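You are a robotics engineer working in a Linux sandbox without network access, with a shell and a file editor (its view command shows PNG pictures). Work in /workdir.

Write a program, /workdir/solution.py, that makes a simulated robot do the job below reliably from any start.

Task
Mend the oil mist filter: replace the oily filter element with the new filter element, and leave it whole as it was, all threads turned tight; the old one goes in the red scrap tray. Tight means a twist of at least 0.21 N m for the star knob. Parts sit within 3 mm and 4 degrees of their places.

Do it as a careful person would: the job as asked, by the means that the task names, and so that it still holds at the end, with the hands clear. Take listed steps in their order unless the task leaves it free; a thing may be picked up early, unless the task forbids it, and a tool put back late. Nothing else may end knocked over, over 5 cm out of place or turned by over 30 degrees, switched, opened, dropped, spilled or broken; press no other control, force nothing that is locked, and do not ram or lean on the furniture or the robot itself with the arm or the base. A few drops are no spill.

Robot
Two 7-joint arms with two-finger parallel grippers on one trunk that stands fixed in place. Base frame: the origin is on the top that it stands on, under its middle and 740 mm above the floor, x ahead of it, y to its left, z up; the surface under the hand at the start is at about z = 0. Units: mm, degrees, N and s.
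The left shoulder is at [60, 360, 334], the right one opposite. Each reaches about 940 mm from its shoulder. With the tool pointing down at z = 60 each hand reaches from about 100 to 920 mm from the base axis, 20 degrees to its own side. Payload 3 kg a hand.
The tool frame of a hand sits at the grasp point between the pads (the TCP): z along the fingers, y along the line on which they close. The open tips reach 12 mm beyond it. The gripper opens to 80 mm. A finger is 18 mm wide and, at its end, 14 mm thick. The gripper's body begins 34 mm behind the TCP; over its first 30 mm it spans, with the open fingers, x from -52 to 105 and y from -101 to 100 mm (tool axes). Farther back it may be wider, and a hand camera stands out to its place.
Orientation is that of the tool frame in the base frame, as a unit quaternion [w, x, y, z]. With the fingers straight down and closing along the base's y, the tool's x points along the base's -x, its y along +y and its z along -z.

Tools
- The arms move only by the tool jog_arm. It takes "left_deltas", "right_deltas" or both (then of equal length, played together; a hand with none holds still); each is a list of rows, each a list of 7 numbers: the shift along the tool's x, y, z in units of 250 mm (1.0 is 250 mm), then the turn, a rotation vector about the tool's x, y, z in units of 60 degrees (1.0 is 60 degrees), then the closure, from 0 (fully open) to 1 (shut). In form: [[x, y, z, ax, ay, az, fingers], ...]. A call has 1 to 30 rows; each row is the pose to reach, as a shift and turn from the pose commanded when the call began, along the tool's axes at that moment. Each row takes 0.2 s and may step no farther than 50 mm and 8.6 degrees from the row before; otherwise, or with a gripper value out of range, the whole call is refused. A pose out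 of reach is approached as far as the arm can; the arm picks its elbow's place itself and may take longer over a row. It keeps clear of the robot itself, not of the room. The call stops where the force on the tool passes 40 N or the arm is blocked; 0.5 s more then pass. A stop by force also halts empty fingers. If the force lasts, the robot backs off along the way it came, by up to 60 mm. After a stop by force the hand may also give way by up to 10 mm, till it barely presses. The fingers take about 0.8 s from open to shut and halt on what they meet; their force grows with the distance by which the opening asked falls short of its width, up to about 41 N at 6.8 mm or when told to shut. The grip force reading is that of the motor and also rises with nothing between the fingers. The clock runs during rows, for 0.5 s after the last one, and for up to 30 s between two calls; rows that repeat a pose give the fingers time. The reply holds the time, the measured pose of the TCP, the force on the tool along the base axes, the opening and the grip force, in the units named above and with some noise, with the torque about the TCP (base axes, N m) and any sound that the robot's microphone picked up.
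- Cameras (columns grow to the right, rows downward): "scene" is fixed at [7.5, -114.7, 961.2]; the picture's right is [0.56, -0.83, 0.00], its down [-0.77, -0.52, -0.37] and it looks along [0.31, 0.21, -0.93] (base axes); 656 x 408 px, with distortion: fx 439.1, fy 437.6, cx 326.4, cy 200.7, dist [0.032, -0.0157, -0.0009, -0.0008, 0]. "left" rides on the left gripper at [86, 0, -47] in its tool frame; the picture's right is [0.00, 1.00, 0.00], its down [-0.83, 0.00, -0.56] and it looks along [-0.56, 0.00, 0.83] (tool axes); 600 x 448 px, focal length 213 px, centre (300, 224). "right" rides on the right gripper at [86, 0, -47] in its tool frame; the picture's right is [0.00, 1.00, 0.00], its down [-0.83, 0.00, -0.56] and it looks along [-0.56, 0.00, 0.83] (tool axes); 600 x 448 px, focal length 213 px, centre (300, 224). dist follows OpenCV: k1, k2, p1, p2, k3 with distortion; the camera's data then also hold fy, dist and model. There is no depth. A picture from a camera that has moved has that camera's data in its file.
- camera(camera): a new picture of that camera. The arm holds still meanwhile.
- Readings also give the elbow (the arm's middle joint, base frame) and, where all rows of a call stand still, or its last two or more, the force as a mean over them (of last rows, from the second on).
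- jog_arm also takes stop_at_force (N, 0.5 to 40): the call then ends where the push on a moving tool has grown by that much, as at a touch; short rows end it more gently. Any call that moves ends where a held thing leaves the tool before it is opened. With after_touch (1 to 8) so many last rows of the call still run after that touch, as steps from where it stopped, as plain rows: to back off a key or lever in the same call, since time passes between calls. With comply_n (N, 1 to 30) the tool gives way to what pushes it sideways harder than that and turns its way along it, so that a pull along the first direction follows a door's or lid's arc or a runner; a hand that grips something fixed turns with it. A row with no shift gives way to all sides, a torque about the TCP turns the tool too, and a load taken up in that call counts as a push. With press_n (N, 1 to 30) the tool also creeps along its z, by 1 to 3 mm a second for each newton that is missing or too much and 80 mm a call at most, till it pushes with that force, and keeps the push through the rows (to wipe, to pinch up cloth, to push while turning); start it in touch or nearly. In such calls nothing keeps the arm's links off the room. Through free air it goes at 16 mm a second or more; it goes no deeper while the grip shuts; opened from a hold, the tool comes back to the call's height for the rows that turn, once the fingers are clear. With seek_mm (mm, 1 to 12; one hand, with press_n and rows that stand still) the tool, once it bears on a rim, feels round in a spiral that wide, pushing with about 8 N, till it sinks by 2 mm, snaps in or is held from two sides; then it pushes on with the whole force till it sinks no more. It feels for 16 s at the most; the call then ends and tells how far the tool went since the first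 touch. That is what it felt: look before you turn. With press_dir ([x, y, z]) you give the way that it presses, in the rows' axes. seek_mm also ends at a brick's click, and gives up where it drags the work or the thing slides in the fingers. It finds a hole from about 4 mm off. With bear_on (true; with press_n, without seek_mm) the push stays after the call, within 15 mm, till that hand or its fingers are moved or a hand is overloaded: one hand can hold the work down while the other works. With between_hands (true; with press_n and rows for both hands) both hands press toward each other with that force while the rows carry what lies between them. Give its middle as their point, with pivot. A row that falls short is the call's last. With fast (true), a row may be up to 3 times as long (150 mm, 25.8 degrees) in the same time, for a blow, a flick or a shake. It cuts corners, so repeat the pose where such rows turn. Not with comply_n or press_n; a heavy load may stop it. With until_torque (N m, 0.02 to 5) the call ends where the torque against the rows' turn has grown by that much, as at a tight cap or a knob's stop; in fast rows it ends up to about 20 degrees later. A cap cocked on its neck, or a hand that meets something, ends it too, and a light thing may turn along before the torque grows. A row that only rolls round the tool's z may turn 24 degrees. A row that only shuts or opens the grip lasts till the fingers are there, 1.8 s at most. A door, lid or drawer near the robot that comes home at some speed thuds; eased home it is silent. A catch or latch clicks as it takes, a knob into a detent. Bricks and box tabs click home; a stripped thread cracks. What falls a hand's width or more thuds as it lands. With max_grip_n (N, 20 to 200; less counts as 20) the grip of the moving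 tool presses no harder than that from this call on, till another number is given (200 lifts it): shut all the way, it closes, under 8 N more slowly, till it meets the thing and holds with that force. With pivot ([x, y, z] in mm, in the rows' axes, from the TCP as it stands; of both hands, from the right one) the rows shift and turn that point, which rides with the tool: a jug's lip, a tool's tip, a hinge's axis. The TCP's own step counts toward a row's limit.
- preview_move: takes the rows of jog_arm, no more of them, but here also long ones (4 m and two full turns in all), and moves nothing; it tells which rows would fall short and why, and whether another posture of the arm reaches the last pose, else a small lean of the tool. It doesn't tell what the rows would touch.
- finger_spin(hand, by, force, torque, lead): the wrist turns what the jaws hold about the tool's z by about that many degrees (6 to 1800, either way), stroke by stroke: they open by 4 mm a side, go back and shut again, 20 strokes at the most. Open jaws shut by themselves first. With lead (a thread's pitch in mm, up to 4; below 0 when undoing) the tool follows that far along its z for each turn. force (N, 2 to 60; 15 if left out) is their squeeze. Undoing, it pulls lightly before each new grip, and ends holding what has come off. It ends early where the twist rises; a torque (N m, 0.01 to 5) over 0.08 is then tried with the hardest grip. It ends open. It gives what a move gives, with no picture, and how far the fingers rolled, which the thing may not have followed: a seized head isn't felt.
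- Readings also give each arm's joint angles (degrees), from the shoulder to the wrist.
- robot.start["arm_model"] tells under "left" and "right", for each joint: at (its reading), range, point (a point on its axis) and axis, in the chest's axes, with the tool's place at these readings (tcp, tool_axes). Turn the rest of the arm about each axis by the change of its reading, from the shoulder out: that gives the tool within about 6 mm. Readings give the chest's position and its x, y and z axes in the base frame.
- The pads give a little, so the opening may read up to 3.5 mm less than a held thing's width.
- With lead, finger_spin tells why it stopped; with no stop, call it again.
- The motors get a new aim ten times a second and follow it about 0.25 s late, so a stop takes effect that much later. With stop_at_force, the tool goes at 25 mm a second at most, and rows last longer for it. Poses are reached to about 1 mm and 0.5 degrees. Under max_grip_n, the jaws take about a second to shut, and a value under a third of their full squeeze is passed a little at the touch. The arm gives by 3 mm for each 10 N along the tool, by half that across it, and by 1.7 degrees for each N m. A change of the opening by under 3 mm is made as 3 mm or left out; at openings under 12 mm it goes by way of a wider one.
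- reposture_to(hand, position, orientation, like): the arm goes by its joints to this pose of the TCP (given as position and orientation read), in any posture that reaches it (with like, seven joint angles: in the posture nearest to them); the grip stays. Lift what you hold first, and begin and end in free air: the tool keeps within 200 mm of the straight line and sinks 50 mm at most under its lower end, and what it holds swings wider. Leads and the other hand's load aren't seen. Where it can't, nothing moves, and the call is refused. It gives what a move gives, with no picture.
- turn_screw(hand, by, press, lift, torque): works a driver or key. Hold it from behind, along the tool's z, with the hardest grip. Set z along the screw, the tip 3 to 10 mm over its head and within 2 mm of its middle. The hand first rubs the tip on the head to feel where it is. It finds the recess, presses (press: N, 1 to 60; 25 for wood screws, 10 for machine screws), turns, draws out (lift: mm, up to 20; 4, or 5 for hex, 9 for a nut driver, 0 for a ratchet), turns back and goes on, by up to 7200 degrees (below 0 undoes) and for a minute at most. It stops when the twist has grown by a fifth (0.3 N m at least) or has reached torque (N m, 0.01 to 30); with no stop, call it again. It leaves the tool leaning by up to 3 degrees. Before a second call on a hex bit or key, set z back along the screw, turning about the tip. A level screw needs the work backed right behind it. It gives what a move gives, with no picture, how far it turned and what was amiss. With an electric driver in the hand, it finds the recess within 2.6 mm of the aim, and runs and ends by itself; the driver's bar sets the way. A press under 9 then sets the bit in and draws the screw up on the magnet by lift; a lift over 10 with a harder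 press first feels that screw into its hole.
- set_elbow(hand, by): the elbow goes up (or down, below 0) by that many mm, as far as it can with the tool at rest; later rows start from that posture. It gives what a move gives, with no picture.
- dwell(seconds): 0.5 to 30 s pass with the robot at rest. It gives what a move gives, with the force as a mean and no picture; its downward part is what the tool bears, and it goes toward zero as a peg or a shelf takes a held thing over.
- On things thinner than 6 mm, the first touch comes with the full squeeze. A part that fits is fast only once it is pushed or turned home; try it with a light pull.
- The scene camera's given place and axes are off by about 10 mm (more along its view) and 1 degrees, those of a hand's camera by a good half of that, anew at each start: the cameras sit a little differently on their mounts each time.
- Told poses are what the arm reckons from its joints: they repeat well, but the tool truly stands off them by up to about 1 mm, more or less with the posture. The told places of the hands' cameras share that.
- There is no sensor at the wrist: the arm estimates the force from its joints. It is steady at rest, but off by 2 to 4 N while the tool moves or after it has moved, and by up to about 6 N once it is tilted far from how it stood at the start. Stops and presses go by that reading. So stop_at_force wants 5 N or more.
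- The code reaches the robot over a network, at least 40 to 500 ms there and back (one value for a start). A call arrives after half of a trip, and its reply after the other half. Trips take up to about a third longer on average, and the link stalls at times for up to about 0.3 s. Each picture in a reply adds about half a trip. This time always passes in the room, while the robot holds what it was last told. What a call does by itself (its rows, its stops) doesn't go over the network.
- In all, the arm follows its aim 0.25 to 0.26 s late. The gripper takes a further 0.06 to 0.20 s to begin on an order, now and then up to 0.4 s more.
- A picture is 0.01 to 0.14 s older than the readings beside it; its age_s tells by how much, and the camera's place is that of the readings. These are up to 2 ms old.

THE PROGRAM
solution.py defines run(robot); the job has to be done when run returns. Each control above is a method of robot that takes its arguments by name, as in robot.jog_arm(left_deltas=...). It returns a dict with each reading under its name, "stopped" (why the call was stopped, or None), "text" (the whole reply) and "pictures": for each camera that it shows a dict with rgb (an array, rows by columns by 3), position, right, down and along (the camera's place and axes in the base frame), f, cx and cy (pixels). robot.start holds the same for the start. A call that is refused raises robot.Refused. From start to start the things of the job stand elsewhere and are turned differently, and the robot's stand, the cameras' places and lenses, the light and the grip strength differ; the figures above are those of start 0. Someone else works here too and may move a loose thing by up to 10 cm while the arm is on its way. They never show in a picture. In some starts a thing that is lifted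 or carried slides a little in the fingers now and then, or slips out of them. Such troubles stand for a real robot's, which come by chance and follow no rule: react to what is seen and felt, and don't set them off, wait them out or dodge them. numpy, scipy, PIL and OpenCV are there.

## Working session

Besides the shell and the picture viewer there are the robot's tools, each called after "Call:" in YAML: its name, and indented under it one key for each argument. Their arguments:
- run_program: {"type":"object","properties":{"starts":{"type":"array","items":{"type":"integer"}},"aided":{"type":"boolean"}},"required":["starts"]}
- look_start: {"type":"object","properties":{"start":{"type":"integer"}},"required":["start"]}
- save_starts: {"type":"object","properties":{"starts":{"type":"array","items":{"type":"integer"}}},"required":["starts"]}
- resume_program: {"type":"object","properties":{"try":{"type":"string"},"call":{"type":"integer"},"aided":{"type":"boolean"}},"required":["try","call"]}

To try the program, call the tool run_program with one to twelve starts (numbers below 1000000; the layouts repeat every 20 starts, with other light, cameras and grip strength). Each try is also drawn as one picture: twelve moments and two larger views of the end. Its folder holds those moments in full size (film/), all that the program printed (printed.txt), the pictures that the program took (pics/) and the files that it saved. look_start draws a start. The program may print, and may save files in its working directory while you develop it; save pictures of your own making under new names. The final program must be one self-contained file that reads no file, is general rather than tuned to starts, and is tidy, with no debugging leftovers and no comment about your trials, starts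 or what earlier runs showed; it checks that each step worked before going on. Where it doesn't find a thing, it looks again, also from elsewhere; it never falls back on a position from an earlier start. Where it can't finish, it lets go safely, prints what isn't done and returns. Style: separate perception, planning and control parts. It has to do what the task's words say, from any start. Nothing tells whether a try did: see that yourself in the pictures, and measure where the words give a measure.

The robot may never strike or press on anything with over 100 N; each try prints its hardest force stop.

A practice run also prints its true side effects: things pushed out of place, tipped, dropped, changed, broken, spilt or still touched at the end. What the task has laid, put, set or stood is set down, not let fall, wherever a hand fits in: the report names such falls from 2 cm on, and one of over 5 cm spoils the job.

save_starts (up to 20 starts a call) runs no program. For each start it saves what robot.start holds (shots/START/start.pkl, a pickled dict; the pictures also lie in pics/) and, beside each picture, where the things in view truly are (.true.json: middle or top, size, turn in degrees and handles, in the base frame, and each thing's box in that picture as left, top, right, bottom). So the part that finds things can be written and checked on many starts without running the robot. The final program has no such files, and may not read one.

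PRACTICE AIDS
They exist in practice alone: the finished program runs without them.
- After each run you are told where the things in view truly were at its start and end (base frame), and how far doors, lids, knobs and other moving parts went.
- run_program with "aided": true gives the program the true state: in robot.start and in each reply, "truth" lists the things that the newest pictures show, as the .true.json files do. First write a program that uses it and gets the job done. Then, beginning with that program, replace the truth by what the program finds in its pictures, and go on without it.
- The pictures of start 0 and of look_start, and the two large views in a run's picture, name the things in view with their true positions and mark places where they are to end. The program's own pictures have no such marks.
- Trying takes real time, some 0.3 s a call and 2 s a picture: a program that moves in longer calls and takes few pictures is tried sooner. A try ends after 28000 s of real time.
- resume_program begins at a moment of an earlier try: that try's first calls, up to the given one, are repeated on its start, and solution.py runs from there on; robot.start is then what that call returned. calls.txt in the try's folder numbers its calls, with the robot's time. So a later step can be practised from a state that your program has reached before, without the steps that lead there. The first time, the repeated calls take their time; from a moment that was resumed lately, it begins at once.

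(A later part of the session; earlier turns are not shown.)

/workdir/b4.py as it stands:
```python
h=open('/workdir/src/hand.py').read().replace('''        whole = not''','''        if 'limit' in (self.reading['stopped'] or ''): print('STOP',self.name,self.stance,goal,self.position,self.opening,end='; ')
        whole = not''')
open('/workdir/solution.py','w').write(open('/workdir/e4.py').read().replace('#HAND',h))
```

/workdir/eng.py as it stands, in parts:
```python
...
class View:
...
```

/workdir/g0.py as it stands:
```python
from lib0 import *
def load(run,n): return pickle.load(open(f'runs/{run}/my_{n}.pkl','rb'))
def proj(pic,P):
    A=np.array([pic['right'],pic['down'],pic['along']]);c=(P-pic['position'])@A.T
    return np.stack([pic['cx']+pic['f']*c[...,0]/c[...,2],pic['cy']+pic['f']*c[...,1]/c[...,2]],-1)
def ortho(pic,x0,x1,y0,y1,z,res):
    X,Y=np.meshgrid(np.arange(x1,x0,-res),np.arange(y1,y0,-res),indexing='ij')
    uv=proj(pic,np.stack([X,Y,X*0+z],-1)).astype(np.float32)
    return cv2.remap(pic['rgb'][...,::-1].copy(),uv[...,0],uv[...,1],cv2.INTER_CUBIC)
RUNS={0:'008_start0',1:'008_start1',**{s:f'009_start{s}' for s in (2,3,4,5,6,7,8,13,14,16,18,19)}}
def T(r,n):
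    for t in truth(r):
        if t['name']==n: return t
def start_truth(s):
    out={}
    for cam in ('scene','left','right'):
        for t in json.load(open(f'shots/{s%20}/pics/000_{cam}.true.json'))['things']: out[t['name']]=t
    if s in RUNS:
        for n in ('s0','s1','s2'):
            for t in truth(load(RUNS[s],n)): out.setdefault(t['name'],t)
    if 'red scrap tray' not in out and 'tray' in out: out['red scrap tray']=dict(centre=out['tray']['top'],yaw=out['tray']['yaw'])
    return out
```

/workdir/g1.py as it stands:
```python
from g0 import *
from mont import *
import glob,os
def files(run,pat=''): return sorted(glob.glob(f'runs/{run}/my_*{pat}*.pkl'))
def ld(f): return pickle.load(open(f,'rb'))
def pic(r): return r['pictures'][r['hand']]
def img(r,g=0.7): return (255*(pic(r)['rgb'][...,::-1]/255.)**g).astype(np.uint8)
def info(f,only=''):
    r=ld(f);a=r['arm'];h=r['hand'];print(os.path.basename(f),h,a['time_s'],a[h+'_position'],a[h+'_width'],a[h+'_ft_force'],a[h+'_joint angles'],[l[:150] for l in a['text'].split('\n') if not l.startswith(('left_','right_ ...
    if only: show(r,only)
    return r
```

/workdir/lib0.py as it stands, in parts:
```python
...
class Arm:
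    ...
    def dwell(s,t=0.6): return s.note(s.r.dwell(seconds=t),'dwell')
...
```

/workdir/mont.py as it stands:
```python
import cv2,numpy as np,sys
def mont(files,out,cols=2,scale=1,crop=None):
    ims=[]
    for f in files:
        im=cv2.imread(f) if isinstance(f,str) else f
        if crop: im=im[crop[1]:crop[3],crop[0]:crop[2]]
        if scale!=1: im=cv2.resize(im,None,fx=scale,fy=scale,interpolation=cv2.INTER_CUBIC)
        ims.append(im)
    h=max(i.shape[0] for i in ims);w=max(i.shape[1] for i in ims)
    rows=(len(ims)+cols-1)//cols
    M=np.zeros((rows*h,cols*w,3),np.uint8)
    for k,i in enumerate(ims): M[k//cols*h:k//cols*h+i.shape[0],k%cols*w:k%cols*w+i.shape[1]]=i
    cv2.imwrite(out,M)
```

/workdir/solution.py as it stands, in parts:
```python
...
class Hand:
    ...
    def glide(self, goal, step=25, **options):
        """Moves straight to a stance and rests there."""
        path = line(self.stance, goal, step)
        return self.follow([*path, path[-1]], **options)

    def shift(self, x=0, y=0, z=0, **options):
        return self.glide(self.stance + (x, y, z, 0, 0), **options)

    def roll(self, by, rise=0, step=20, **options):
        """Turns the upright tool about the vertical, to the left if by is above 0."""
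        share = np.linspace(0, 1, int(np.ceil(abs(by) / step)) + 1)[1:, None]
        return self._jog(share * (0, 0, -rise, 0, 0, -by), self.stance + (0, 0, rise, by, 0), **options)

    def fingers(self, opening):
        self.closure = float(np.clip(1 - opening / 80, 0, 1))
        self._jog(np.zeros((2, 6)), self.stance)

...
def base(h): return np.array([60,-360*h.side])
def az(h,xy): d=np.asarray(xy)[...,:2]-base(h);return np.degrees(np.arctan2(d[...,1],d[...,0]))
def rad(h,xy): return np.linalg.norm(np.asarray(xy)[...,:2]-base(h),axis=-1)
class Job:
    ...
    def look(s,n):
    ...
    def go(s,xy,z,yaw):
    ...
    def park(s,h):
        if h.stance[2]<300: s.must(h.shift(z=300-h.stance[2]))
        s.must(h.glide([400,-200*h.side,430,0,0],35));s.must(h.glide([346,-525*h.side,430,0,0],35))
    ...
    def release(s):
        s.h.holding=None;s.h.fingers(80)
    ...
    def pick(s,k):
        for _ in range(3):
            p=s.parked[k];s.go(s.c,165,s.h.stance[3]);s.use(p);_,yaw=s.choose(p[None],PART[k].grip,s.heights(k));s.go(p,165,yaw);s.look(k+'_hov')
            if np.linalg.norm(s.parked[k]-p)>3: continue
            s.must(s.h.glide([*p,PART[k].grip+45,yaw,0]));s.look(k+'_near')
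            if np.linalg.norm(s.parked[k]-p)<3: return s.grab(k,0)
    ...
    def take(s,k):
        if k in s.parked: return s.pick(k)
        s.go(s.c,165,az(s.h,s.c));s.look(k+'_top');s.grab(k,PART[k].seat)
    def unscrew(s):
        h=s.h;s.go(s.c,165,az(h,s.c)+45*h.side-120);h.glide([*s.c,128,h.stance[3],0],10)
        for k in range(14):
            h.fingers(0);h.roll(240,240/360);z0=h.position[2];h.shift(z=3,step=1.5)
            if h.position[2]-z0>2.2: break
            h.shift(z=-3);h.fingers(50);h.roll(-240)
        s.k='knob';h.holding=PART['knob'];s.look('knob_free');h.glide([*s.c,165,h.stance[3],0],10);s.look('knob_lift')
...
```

View /workdir/v/a.png

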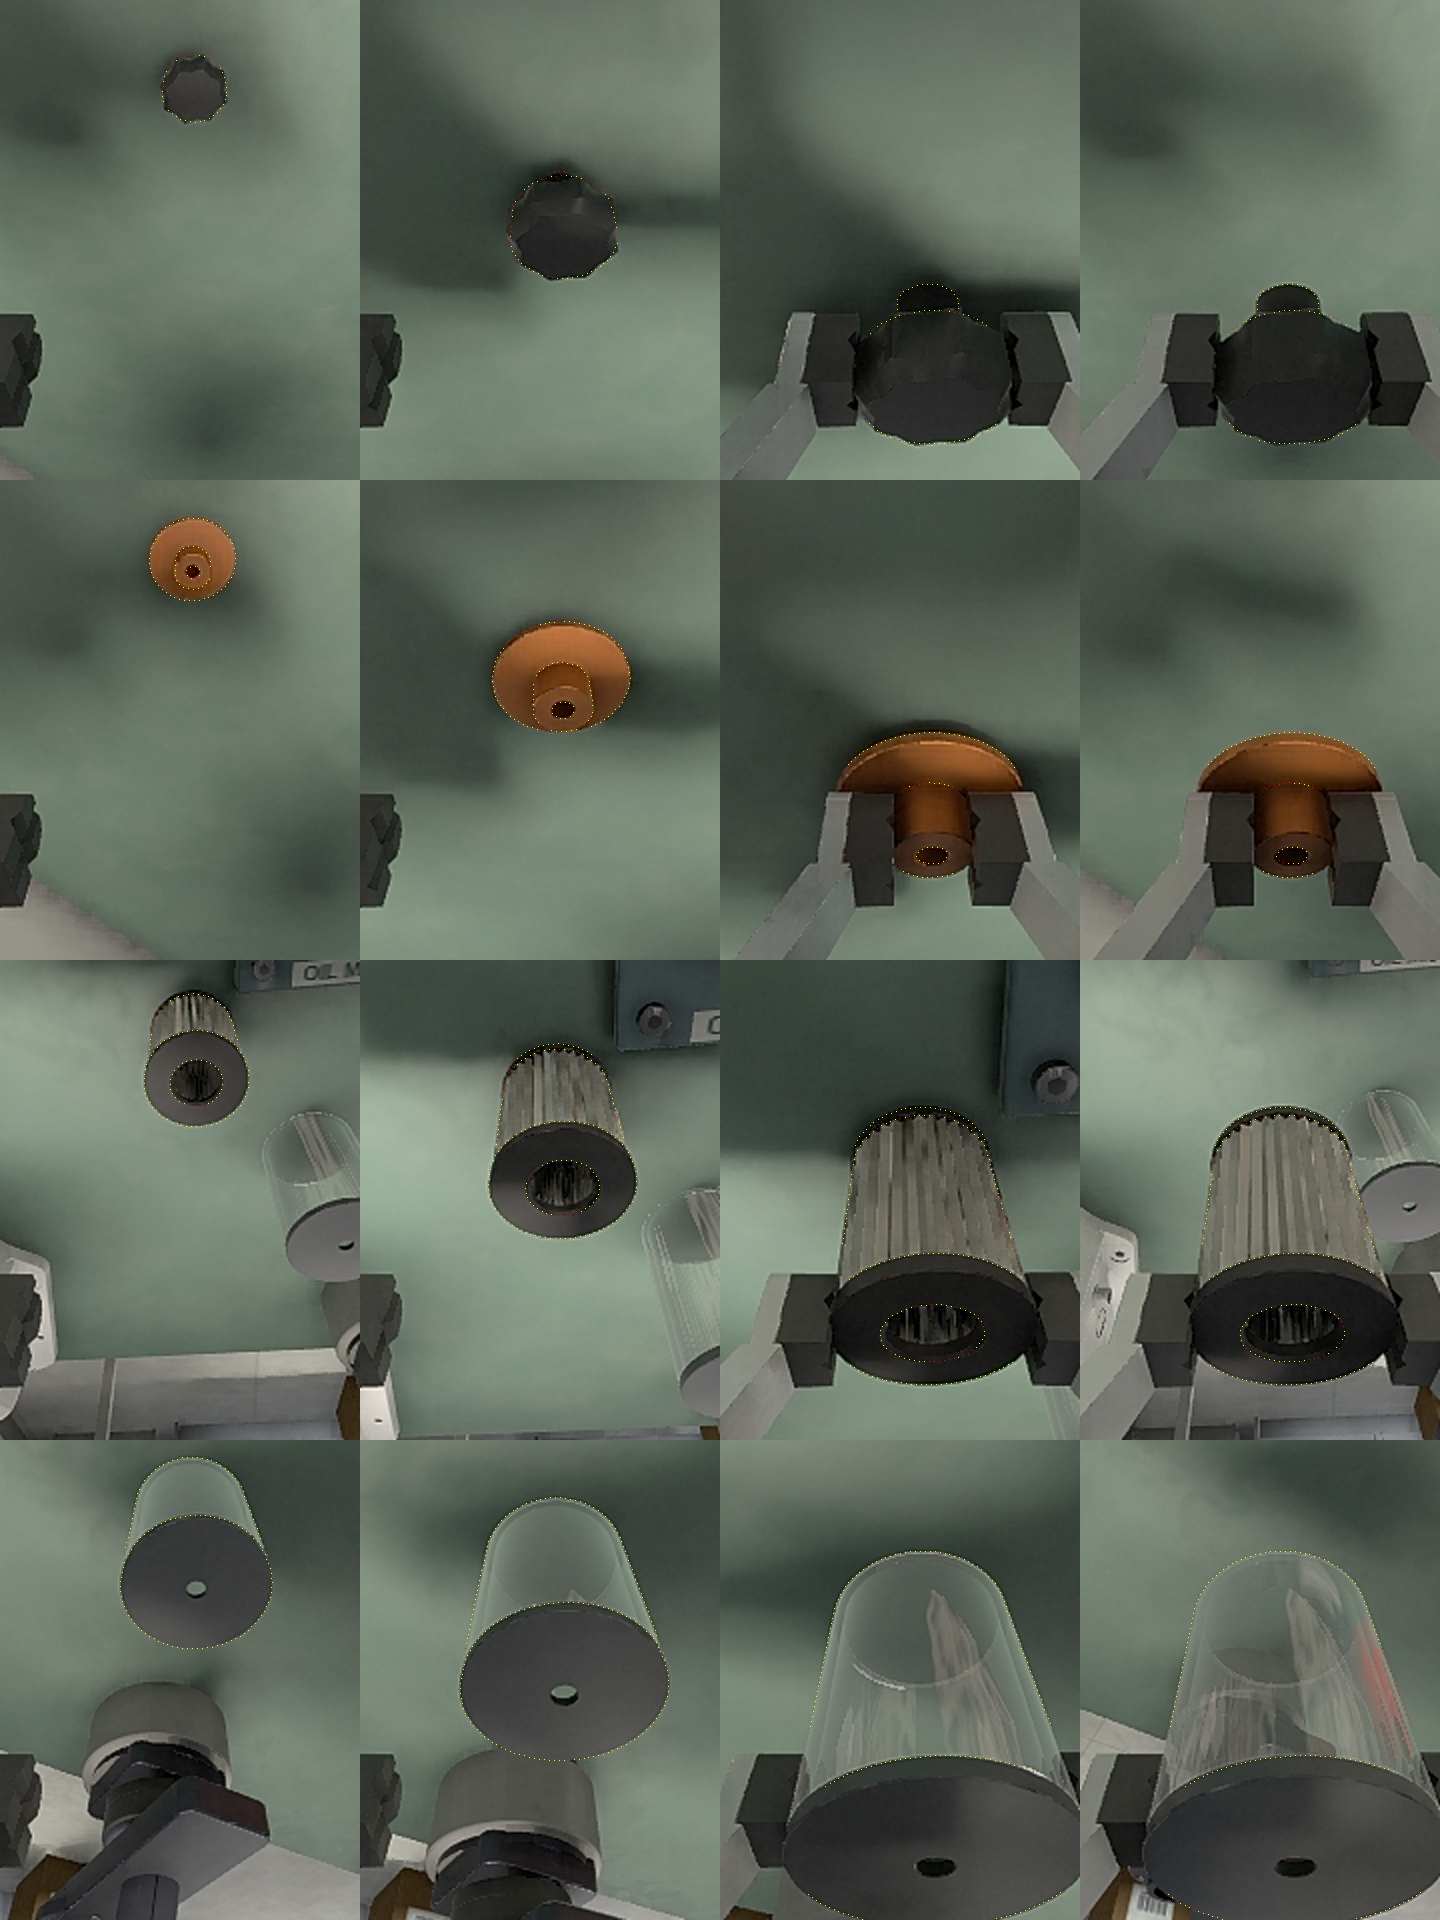

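```bash
cd /workdir
cat > e5.py <<'E'
def run(robot):
    s=Job(robot);rng=np.random.default_rng(int(robot.start['right_position'][0]*100))
    s.h=s.hands[0];s.cal=[];s.park(s.hands[1]);h=s.h
    for i,y in enumerate((-180,20,200)): h.glide([330,y,420,0,25],35);s.look(f's{i}')
    s.c=np.array(s.t['dome']['centre'][:2]);s.parked['new']=np.array(s.t['new']['centre'][:2])
    h.glide([*s.c,300,0,0]);s.go(s.c,240,az(h,s.c)-70);s.look('c0');s.go(s.c,165,az(h,s.c)+170);s.go(s.c,130,az(h,s.c)+170)
    for i in range(4):
        if i: h.roll(-80);h.shift()
        s.look(f'c{i+1}')
    h.shift(z=40)
    for k in ('knob','dome','disc','old','new'):
      try:
        try:
            if k=='knob': s.unscrew()
            elif k=='new':
                if s.t[k]['tilt']>2 or rad(h,s.parked[k])<315: continue
                s.pick(k)
            else: s.take(k)
            while True:
                p=s.c+rng.uniform(-1,1,2)*(15 if k=='knob' and rng.random()<.6 else 130)
                if rad(h,p)>340 and p[0]>180 and p[0]<s.c[0]+80 and (k=='knob' or np.linalg.norm(p-s.c)>70): break
            yaw=az(h,p)+90;s.go(p,h.stance[2],yaw)
            h.glide([*p,h.stance[2],yaw,rng.uniform(25,55)*(k!='knob' or rng.random()<.4)])
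            s.release()
        except Slipped: h.fingers(80)
        robot.dwell(seconds=4);h.glide([*h.stance[:2],h.stance[2]+20,h.stance[3],0])
        for i,tw in enumerate((-70,10,90,170)): s.go(s.c,280,az(h,s.c)+tw);s.look(f'{k}_far{i}')
        t=s.t[k];c=np.array(t['centre']);print(k,c-[*s.c,0],'tilt',t['tilt'],end='; ')
        p=c[:2]+rng.normal(0,4,2);d=rad(h,p)
        if d<330: p=base(h)+(p-base(h))*330/d
        p[0]=np.clip(p[0],170,s.c[0]+120);p[1]=min(p[1],230)
        for i,tw in enumerate((100,10)): s.go(p,170,az(h,p)+tw);s.look(f'{k}_close{i}')
      except Failure as e: print('FAIL',k,str(e)[:50]);return
E
python b4.py; cat e5.py >> solution.py
```

```text
(no output)
```

Call:
run_program:
  starts: [20,22,23,24,27,29,31,35]
  aided: true

```text
start 20: the program ran to its end; ended at 486 s after 277 calls; force stops 0; side effects: mf old was dropped, not set down; picture: runs/021_start20/film.png
truly, at the start (base frame, mm): new filter element middle [329.0, 193.0, 28.0], turned 135.0 degrees; filter dome middle [260.0, 0.0, 72.0], turned -90.0 degrees; star knob middle [260.0, 0.0, 122.0], turned -90.0 degrees; oily filter element middle [260.0, 0.0, 62.0], turned -90.0 degrees; tray top [291.0, -182.0, 4.0], turned -116.0 degrees; filter leaflet middle [529.0, -18.0, 133.0], turned -100.0 degrees; red scrap tray middle [291.0, -182.0, 14.0], turned -116.0 degrees
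truly, at the end (base frame, mm): new filter element middle [311.0, 193.0, 22.0], turned -175.0 degrees; pressure disc middle [105.0, 88.0, 10.0], turned 104.0 degrees; filter dome middle [363.0, 9.0, 28.0], turned 28.0 degrees; star knob middle [333.0, -28.0, 13.0], turned 92.0 degrees; oily filter element middle [191.0, 124.0, 22.0], turned -21.0 degrees; tray top [290.0, -184.0, 4.0], turned -116.0 degrees; filter leaflet middle [529.0, -18.0, 133.0], turned -100.0 degrees; red scrap tray middle [290.0, -184.0, 14.0], turned -116.0 degrees
knob [ 83. -22.  13.] tilt 180; dome [156.  55.  43.] tilt 119; disc [-79.  67.  10.] tilt 0; old [-69. 124.  22.] tilt 90; new [ 51. 193.  22.] tilt 90;

start 22: the program ran to its end; ended at 482 s after 277 calls; force stops 0; side effects: mf old was dropped, not set down; picture: runs/021_start22/film.png
truly, at the start (base frame, mm): new filter element middle [405.0, 126.0, 28.0], turned -73.0 degrees; pressure disc middle [310.0, 50.0, 95.0], turned -90.0 degrees; filter dome middle [310.0, 50.0, 72.0], turned -90.0 degrees; star knob middle [310.0, 50.0, 122.0], turned -90.0 degrees; oily filter element middle [310.0, 50.0, 62.0], turned -90.0 degrees; tray top [385.0, -138.0, 4.0], turned -68.0 degrees; filter leaflet middle [617.0, 140.0, 133.0], turned -88.0 degrees; yellow sensor middle [420.0, -482.0, 46.0], turned -90.0 degrees; red scrap tray middle [385.0, -138.0, 14.0], turned -68.0 degrees
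truly, at the end (base frame, mm): new filter element middle [212.0, -51.0, 22.0], turned 76.0 degrees; pressure disc middle [154.0, 101.0, 10.0], turned 56.0 degrees; filter dome middle [204.0, -325.0, 29.0], turned 71.0 degrees; star knob middle [8.0, 258.0, 13.0], turned -75.0 degrees; oily filter element middle [213.0, 155.0, 22.0], turned 44.0 degrees; tray top [387.0, -143.0, 4.0], turned -65.0 degrees; red scrap tray middle [387.0, -143.0, 14.0], turned -65.0 degrees
knob [ -6. -10. 123.] tilt 0; dome [-106. -375.   29.] tilt 90; disc [-79. -37.  10.] tilt 180; old [-97. 105.  22.] tilt 90; new [ -98. -101.   22.] tilt 90;

start 23: the program ran to its end; ended at 394 s after 277 calls; force stops 0; side effects: mf old was dropped, not set down; picture: runs/021_start23/film.png
truly, at the start (base frame, mm): new filter element middle [307.0, 195.0, 28.0], turned -139.0 degrees; filter dome middle [260.0, 0.0, 72.0], turned -90.0 degrees; star knob middle [260.0, 0.0, 122.0], turned -90.0 degrees; oily filter element middle [260.0, 0.0, 62.0], turned -90.0 degrees; tray top [296.0, -231.0, 4.0], turned -109.0 degrees; filter leaflet middle [535.0, 60.0, 133.0], turned -99.0 degrees; red scrap tray middle [296.0, -231.0, 14.0], turned -109.0 degrees
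truly, at the end (base frame, mm): new filter element middle [37.0, 212.0, 28.0], turned -137.0 degrees; pressure disc middle [319.0, 105.0, 10.0], turned 126.0 degrees; filter dome middle [372.0, -92.0, 29.0], turned 49.0 degrees; star knob middle [256.0, -138.0, 16.0], turned -11.0 degrees; oily filter element middle [626.0, 779.0, 22.0], turned 16.0 degrees; tray top [295.0, -232.0, 4.0], turned -108.0 degrees; filter leaflet middle [535.0, 60.0, 133.0], turned -99.0 degrees
knob [  2. -11. 123.] tilt 0; dome [112. -92.  29.] tilt 90; disc [ 59. 105.  10.] tilt 0; old [366. 779.  22.] tilt 90; new [-223.  212.   28.] tilt 180;

start 24: the program ran to its end; ended at 419 s after 276 calls; force stops 0; side effects: mf old was dropped, not set down; picture: runs/021_start24/film.png
truly, at the start (base frame, mm): new filter element middle [281.0, 254.0, 28.0], turned -144.0 degrees; pressure disc middle [310.0, 0.0, 95.0], turned -90.0 degrees; filter dome middle [310.0, 0.0, 72.0], turned -90.0 degrees; star knob middle [310.0, 0.0, 122.0], turned -90.0 degrees; oily filter element middle [310.0, 0.0, 62.0], turned -90.0 degrees; tray top [289.0, -189.0, 4.0], turned -127.0 degrees; filter leaflet middle [607.0, -47.0, 133.0], turned -92.0 degrees
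truly, at the end (base frame, mm): new filter element middle [172.0, -233.0, 22.0], turned 109.0 degrees; pressure disc middle [240.0, 86.0, 10.0], turned 172.0 degrees; filter dome middle [427.0, 0.0, 38.0], turned -5.0 degrees; star knob middle [400.0, 40.0, 13.0], turned -96.0 degrees; oily filter element middle [421.0, -97.0, 28.0], turned -11.0 degrees; tray top [289.0, -189.0, 4.0], turned -127.0 degrees; red scrap tray middle [289.0, -189.0, 14.0], turned -127.0 degrees; filter leaflet middle [607.0, -47.0, 133.0], turned -92.0 degrees
knob [-12.  -1. 123.] tilt 0; dome [117.   0.  38.] tilt 0; disc [-70.  86.  10.] tilt 180; old [111. -97.  28.] tilt 0; new [-138. -233.   22.] tilt 90;

start 27: the program ran to its end; ended at 191 s after 123 calls; force stops 1, the hardest at 40 N; side effects: mf dome is still touched; picture: runs/021_start27/film.png
truly, at the start (base frame, mm): new filter element middle [421.0, 133.0, 28.0], turned -171.0 degrees; pressure disc middle [310.0, 50.0, 95.0], turned -90.0 degrees; filter dome middle [310.0, 50.0, 72.0], turned -90.0 degrees; star knob middle [310.0, 50.0, 122.0], turned -90.0 degrees; oily filter element middle [310.0, 50.0, 62.0], turned -90.0 degrees; tray top [306.0, -141.0, 4.0], turned -106.0 degrees; filter leaflet middle [610.0, 64.0, 133.0], turned -94.0 degrees
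truly, at the end (base frame, mm): new filter element middle [421.0, 133.0, 28.0], turned -171.0 degrees; pressure disc middle [310.0, 50.0, 95.0], turned -90.0 degrees; filter dome middle [310.0, 49.0, 79.0], turned -90.0 degrees; star knob middle [310.0, 50.0, 129.0], turned 144.0 degrees; oily filter element middle [310.0, 50.0, 62.0], turned -90.0 degrees; tray top [306.0, -141.0, 4.0], turned -106.0 degrees; red scrap tray middle [306.0, -141.0, 14.0], turned -106.0 degrees; filter leaflet middle [610.0, 64.0, 133.0], turned -94.0 degrees
knob [  0.   0. 128.] tilt 0; STOP right [310.   50.  100.   58.6   0. ] [310.   50.  201.   58.6   0. ] [309.   48.8 118.7] 57.0; FAIL dome ['chest axes: [[1.0, -0.0001, 0.0], [0.0001, 1.0,

start 29: the program ran to its end; ended at 420 s after 279 calls; force stops 0; side effects: mf old was dropped, not set down; picture: runs/021_start29/film.png
truly, at the start (base frame, mm): new filter element middle [178.0, 112.0, 28.0], turned 49.0 degrees; pressure disc middle [310.0, 100.0, 95.0], turned -90.0 degrees; filter dome middle [310.0, 100.0, 72.0], turned -90.0 degrees; star knob middle [310.0, 100.0, 122.0], turned -90.0 degrees; oily filter element middle [310.0, 100.0, 62.0], turned -90.0 degrees; tray top [225.0, -61.0, 4.0], turned -96.0 degrees; filter leaflet middle [581.0, 79.0, 133.0], turned -103.0 degrees
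truly, at the end (base frame, mm): new filter element middle [324.0, 225.0, 22.0], turned -121.0 degrees; pressure disc middle [445.0, 17.0, 10.0], turned 17.0 degrees; filter dome middle [231.0, 172.0, 38.0], turned 34.0 degrees; star knob middle [402.0, 229.0, 13.0], turned 54.0 degrees; oily filter element middle [373.0, 257.0, 21.0], turned 158.0 degrees; tray top [225.0, -61.0, 4.0], turned -96.0 degrees; filter leaflet middle [581.0, 79.0, 133.0], turned -103.0 degrees; red scrap tray middle [225.0, -61.0, 14.0], turned -96.0 degrees
knob [ -4. -13. 123.] tilt 0; dome [-75.  75.  42.] tilt 9; disc [135. -83.  10.] tilt 0; SLID old_lift [ 1.2  0.9 -0.8] tilt 0 w 43.0; old [ 50. 157.  22.] tilt 90; new [ 14. 125.  22.] tilt 90;

start 31: the program ran to its end; ended at 370 s after 228 calls; force stops 0; side effects: mf dome on the floor; mf old was dropped, not set down; picture: runs/021_start31/film.png
truly, at the start (base frame, mm): new filter element middle [177.0, 129.0, 28.0], turned -98.0 degrees; pressure disc middle [310.0, 50.0, 95.0], turned -90.0 degrees; filter dome middle [310.0, 50.0, 72.0], turned -90.0 degrees; star knob middle [310.0, 50.0, 122.0], turned -90.0 degrees; oily filter element middle [310.0, 50.0, 62.0], turned -90.0 degrees; tray top [354.0, -164.0, 4.0], turned -116.0 degrees; filter leaflet middle [604.0, 108.0, 133.0], turned -87.0 degrees; yellow sensor middle [420.0, -482.0, 46.0], turned -90.0 degrees; red scrap tray middle [354.0, -164.0, 14.0], turned -116.0 degrees
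truly, at the end (base frame, mm): new filter element middle [172.0, 127.0, 28.0], turned -98.0 degrees; pressure disc middle [495.0, -116.0, 13.0], turned -83.0 degrees; star knob middle [31.0, 253.0, 13.0], turned 38.0 degrees; oily filter element middle [173.0, 328.0, 21.0], turned 163.0 degrees; tray top [354.0, -164.0, 4.0], turned -116.0 degrees
knob [ 11.  -5. 123.] tilt 0; MOVED new [177.0, 129.0, 28.0] [172.0, 127.0, 28.0] dome_far0; dome [ 400.  973. -711.] tilt 90; disc [ 185. -166.   13.] tilt 139; old [-137.  278.   21.] tilt 90; FAIL old ["right joints allow a turn about the tool's z of:

start 35: the program ran to its end; ended at 397 s after 286 calls; force stops 0; side effects: mf old was dropped, not set down; picture: runs/021_start35/film.png
truly, at the start (base frame, mm): new filter element middle [342.0, 266.0, 28.0], turned -14.0 degrees; pressure disc middle [310.0, 100.0, 95.0], turned -90.0 degrees; filter dome middle [310.0, 100.0, 72.0], turned -90.0 degrees; star knob middle [310.0, 100.0, 122.0], turned -90.0 degrees; oily filter element middle [310.0, 100.0, 62.0], turned -90.0 degrees; tray top [205.0, -93.0, 4.0], turned -121.0 degrees; filter leaflet middle [536.0, -12.0, 133.0], turned -72.0 degrees; red scrap tray middle [205.0, -93.0, 14.0], turned -121.0 degrees
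truly, at the end (base frame, mm): new filter element middle [112.0, 12.0, 28.0], turned -20.0 degrees; pressure disc middle [372.0, 67.0, 10.0], turned -111.0 degrees; filter dome middle [237.0, 202.0, 29.0], turned -8.0 degrees; star knob middle [410.0, 2.0, 14.0], turned 158.0 degrees; oily filter element middle [218.0, 73.0, 22.0], turned 91.0 degrees; tray top [201.0, -97.0, 4.0], turned -121.0 degrees; red scrap tray middle [201.0, -97.0, 14.0], turned -121.0 degrees; filter leaflet middle [536.0, -12.0, 133.0], turned -72.0 degrees
knob [100. -98.  14.] tilt 57; dome [-76. 102.  29.] tilt 90; disc [ 62. -33.  10.] tilt 180; old [-97. -73.  22.] tilt 90; MOVED new [342.0, 266.0, 28.0] [274.0, 336.0, 28.0] new_near; new [-198.  -88.   28.] tilt 180;
```

```bash
cd /workdir
python -c "
from g1 import *
from eng import *
I=[]
for run,n in (('021_start23','dome_far1'),('021_start23','dome_close0'),('021_start35','new_far2'),('021_start20','new_far0')):
    r=ld(files(run,n)[0]);v=View(pic(r),80)
    g=np.clip(v.green/0.2*255,0,255).astype(np.uint8);b=np.clip(128+v.blue*400,0,255).astype(np.uint8)
    I+=[img(r),np.dstack([g]*3),np.dstack([b]*3)]
mont(I,'v/a.png',3,1,crop=(0,0,600,390))
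"
```

```text
(no output)
```

View /workdir/v/a.png

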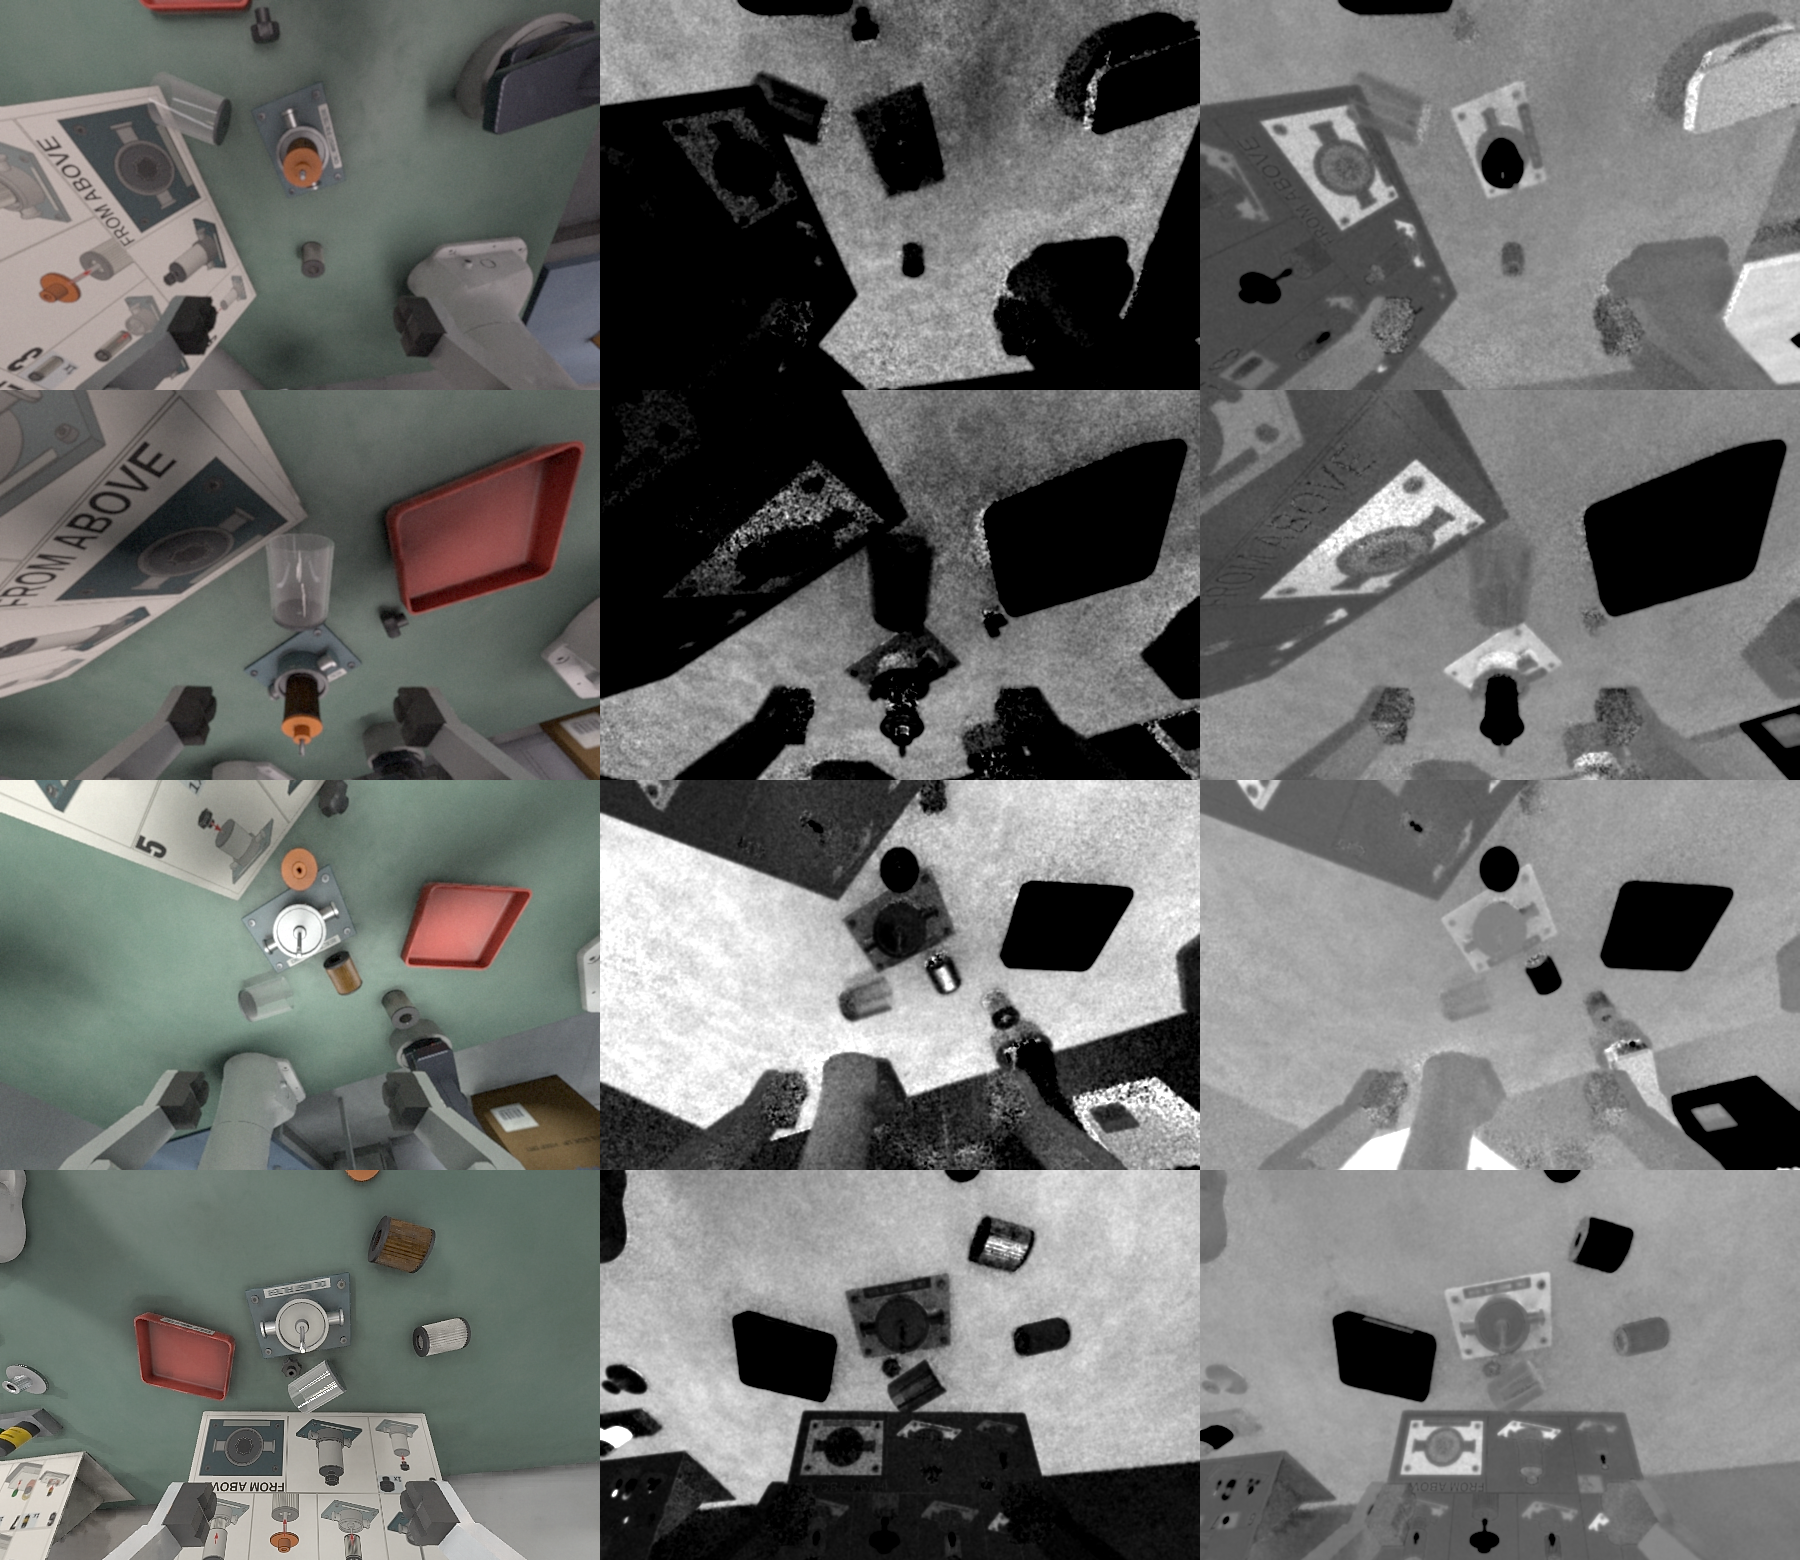

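```bash
cd /workdir && ls
```

```text
b4.py
cal.pkl
cal2.pkl
e1.py
e2.py
e3.py
e4.py
e5.py
eng.py
g0.py
g1.py
lib0.py
mont.py
pics
runs
shots
solution.py
src
start0
t1.py
t2.py
t3.py
t4.py
v
```

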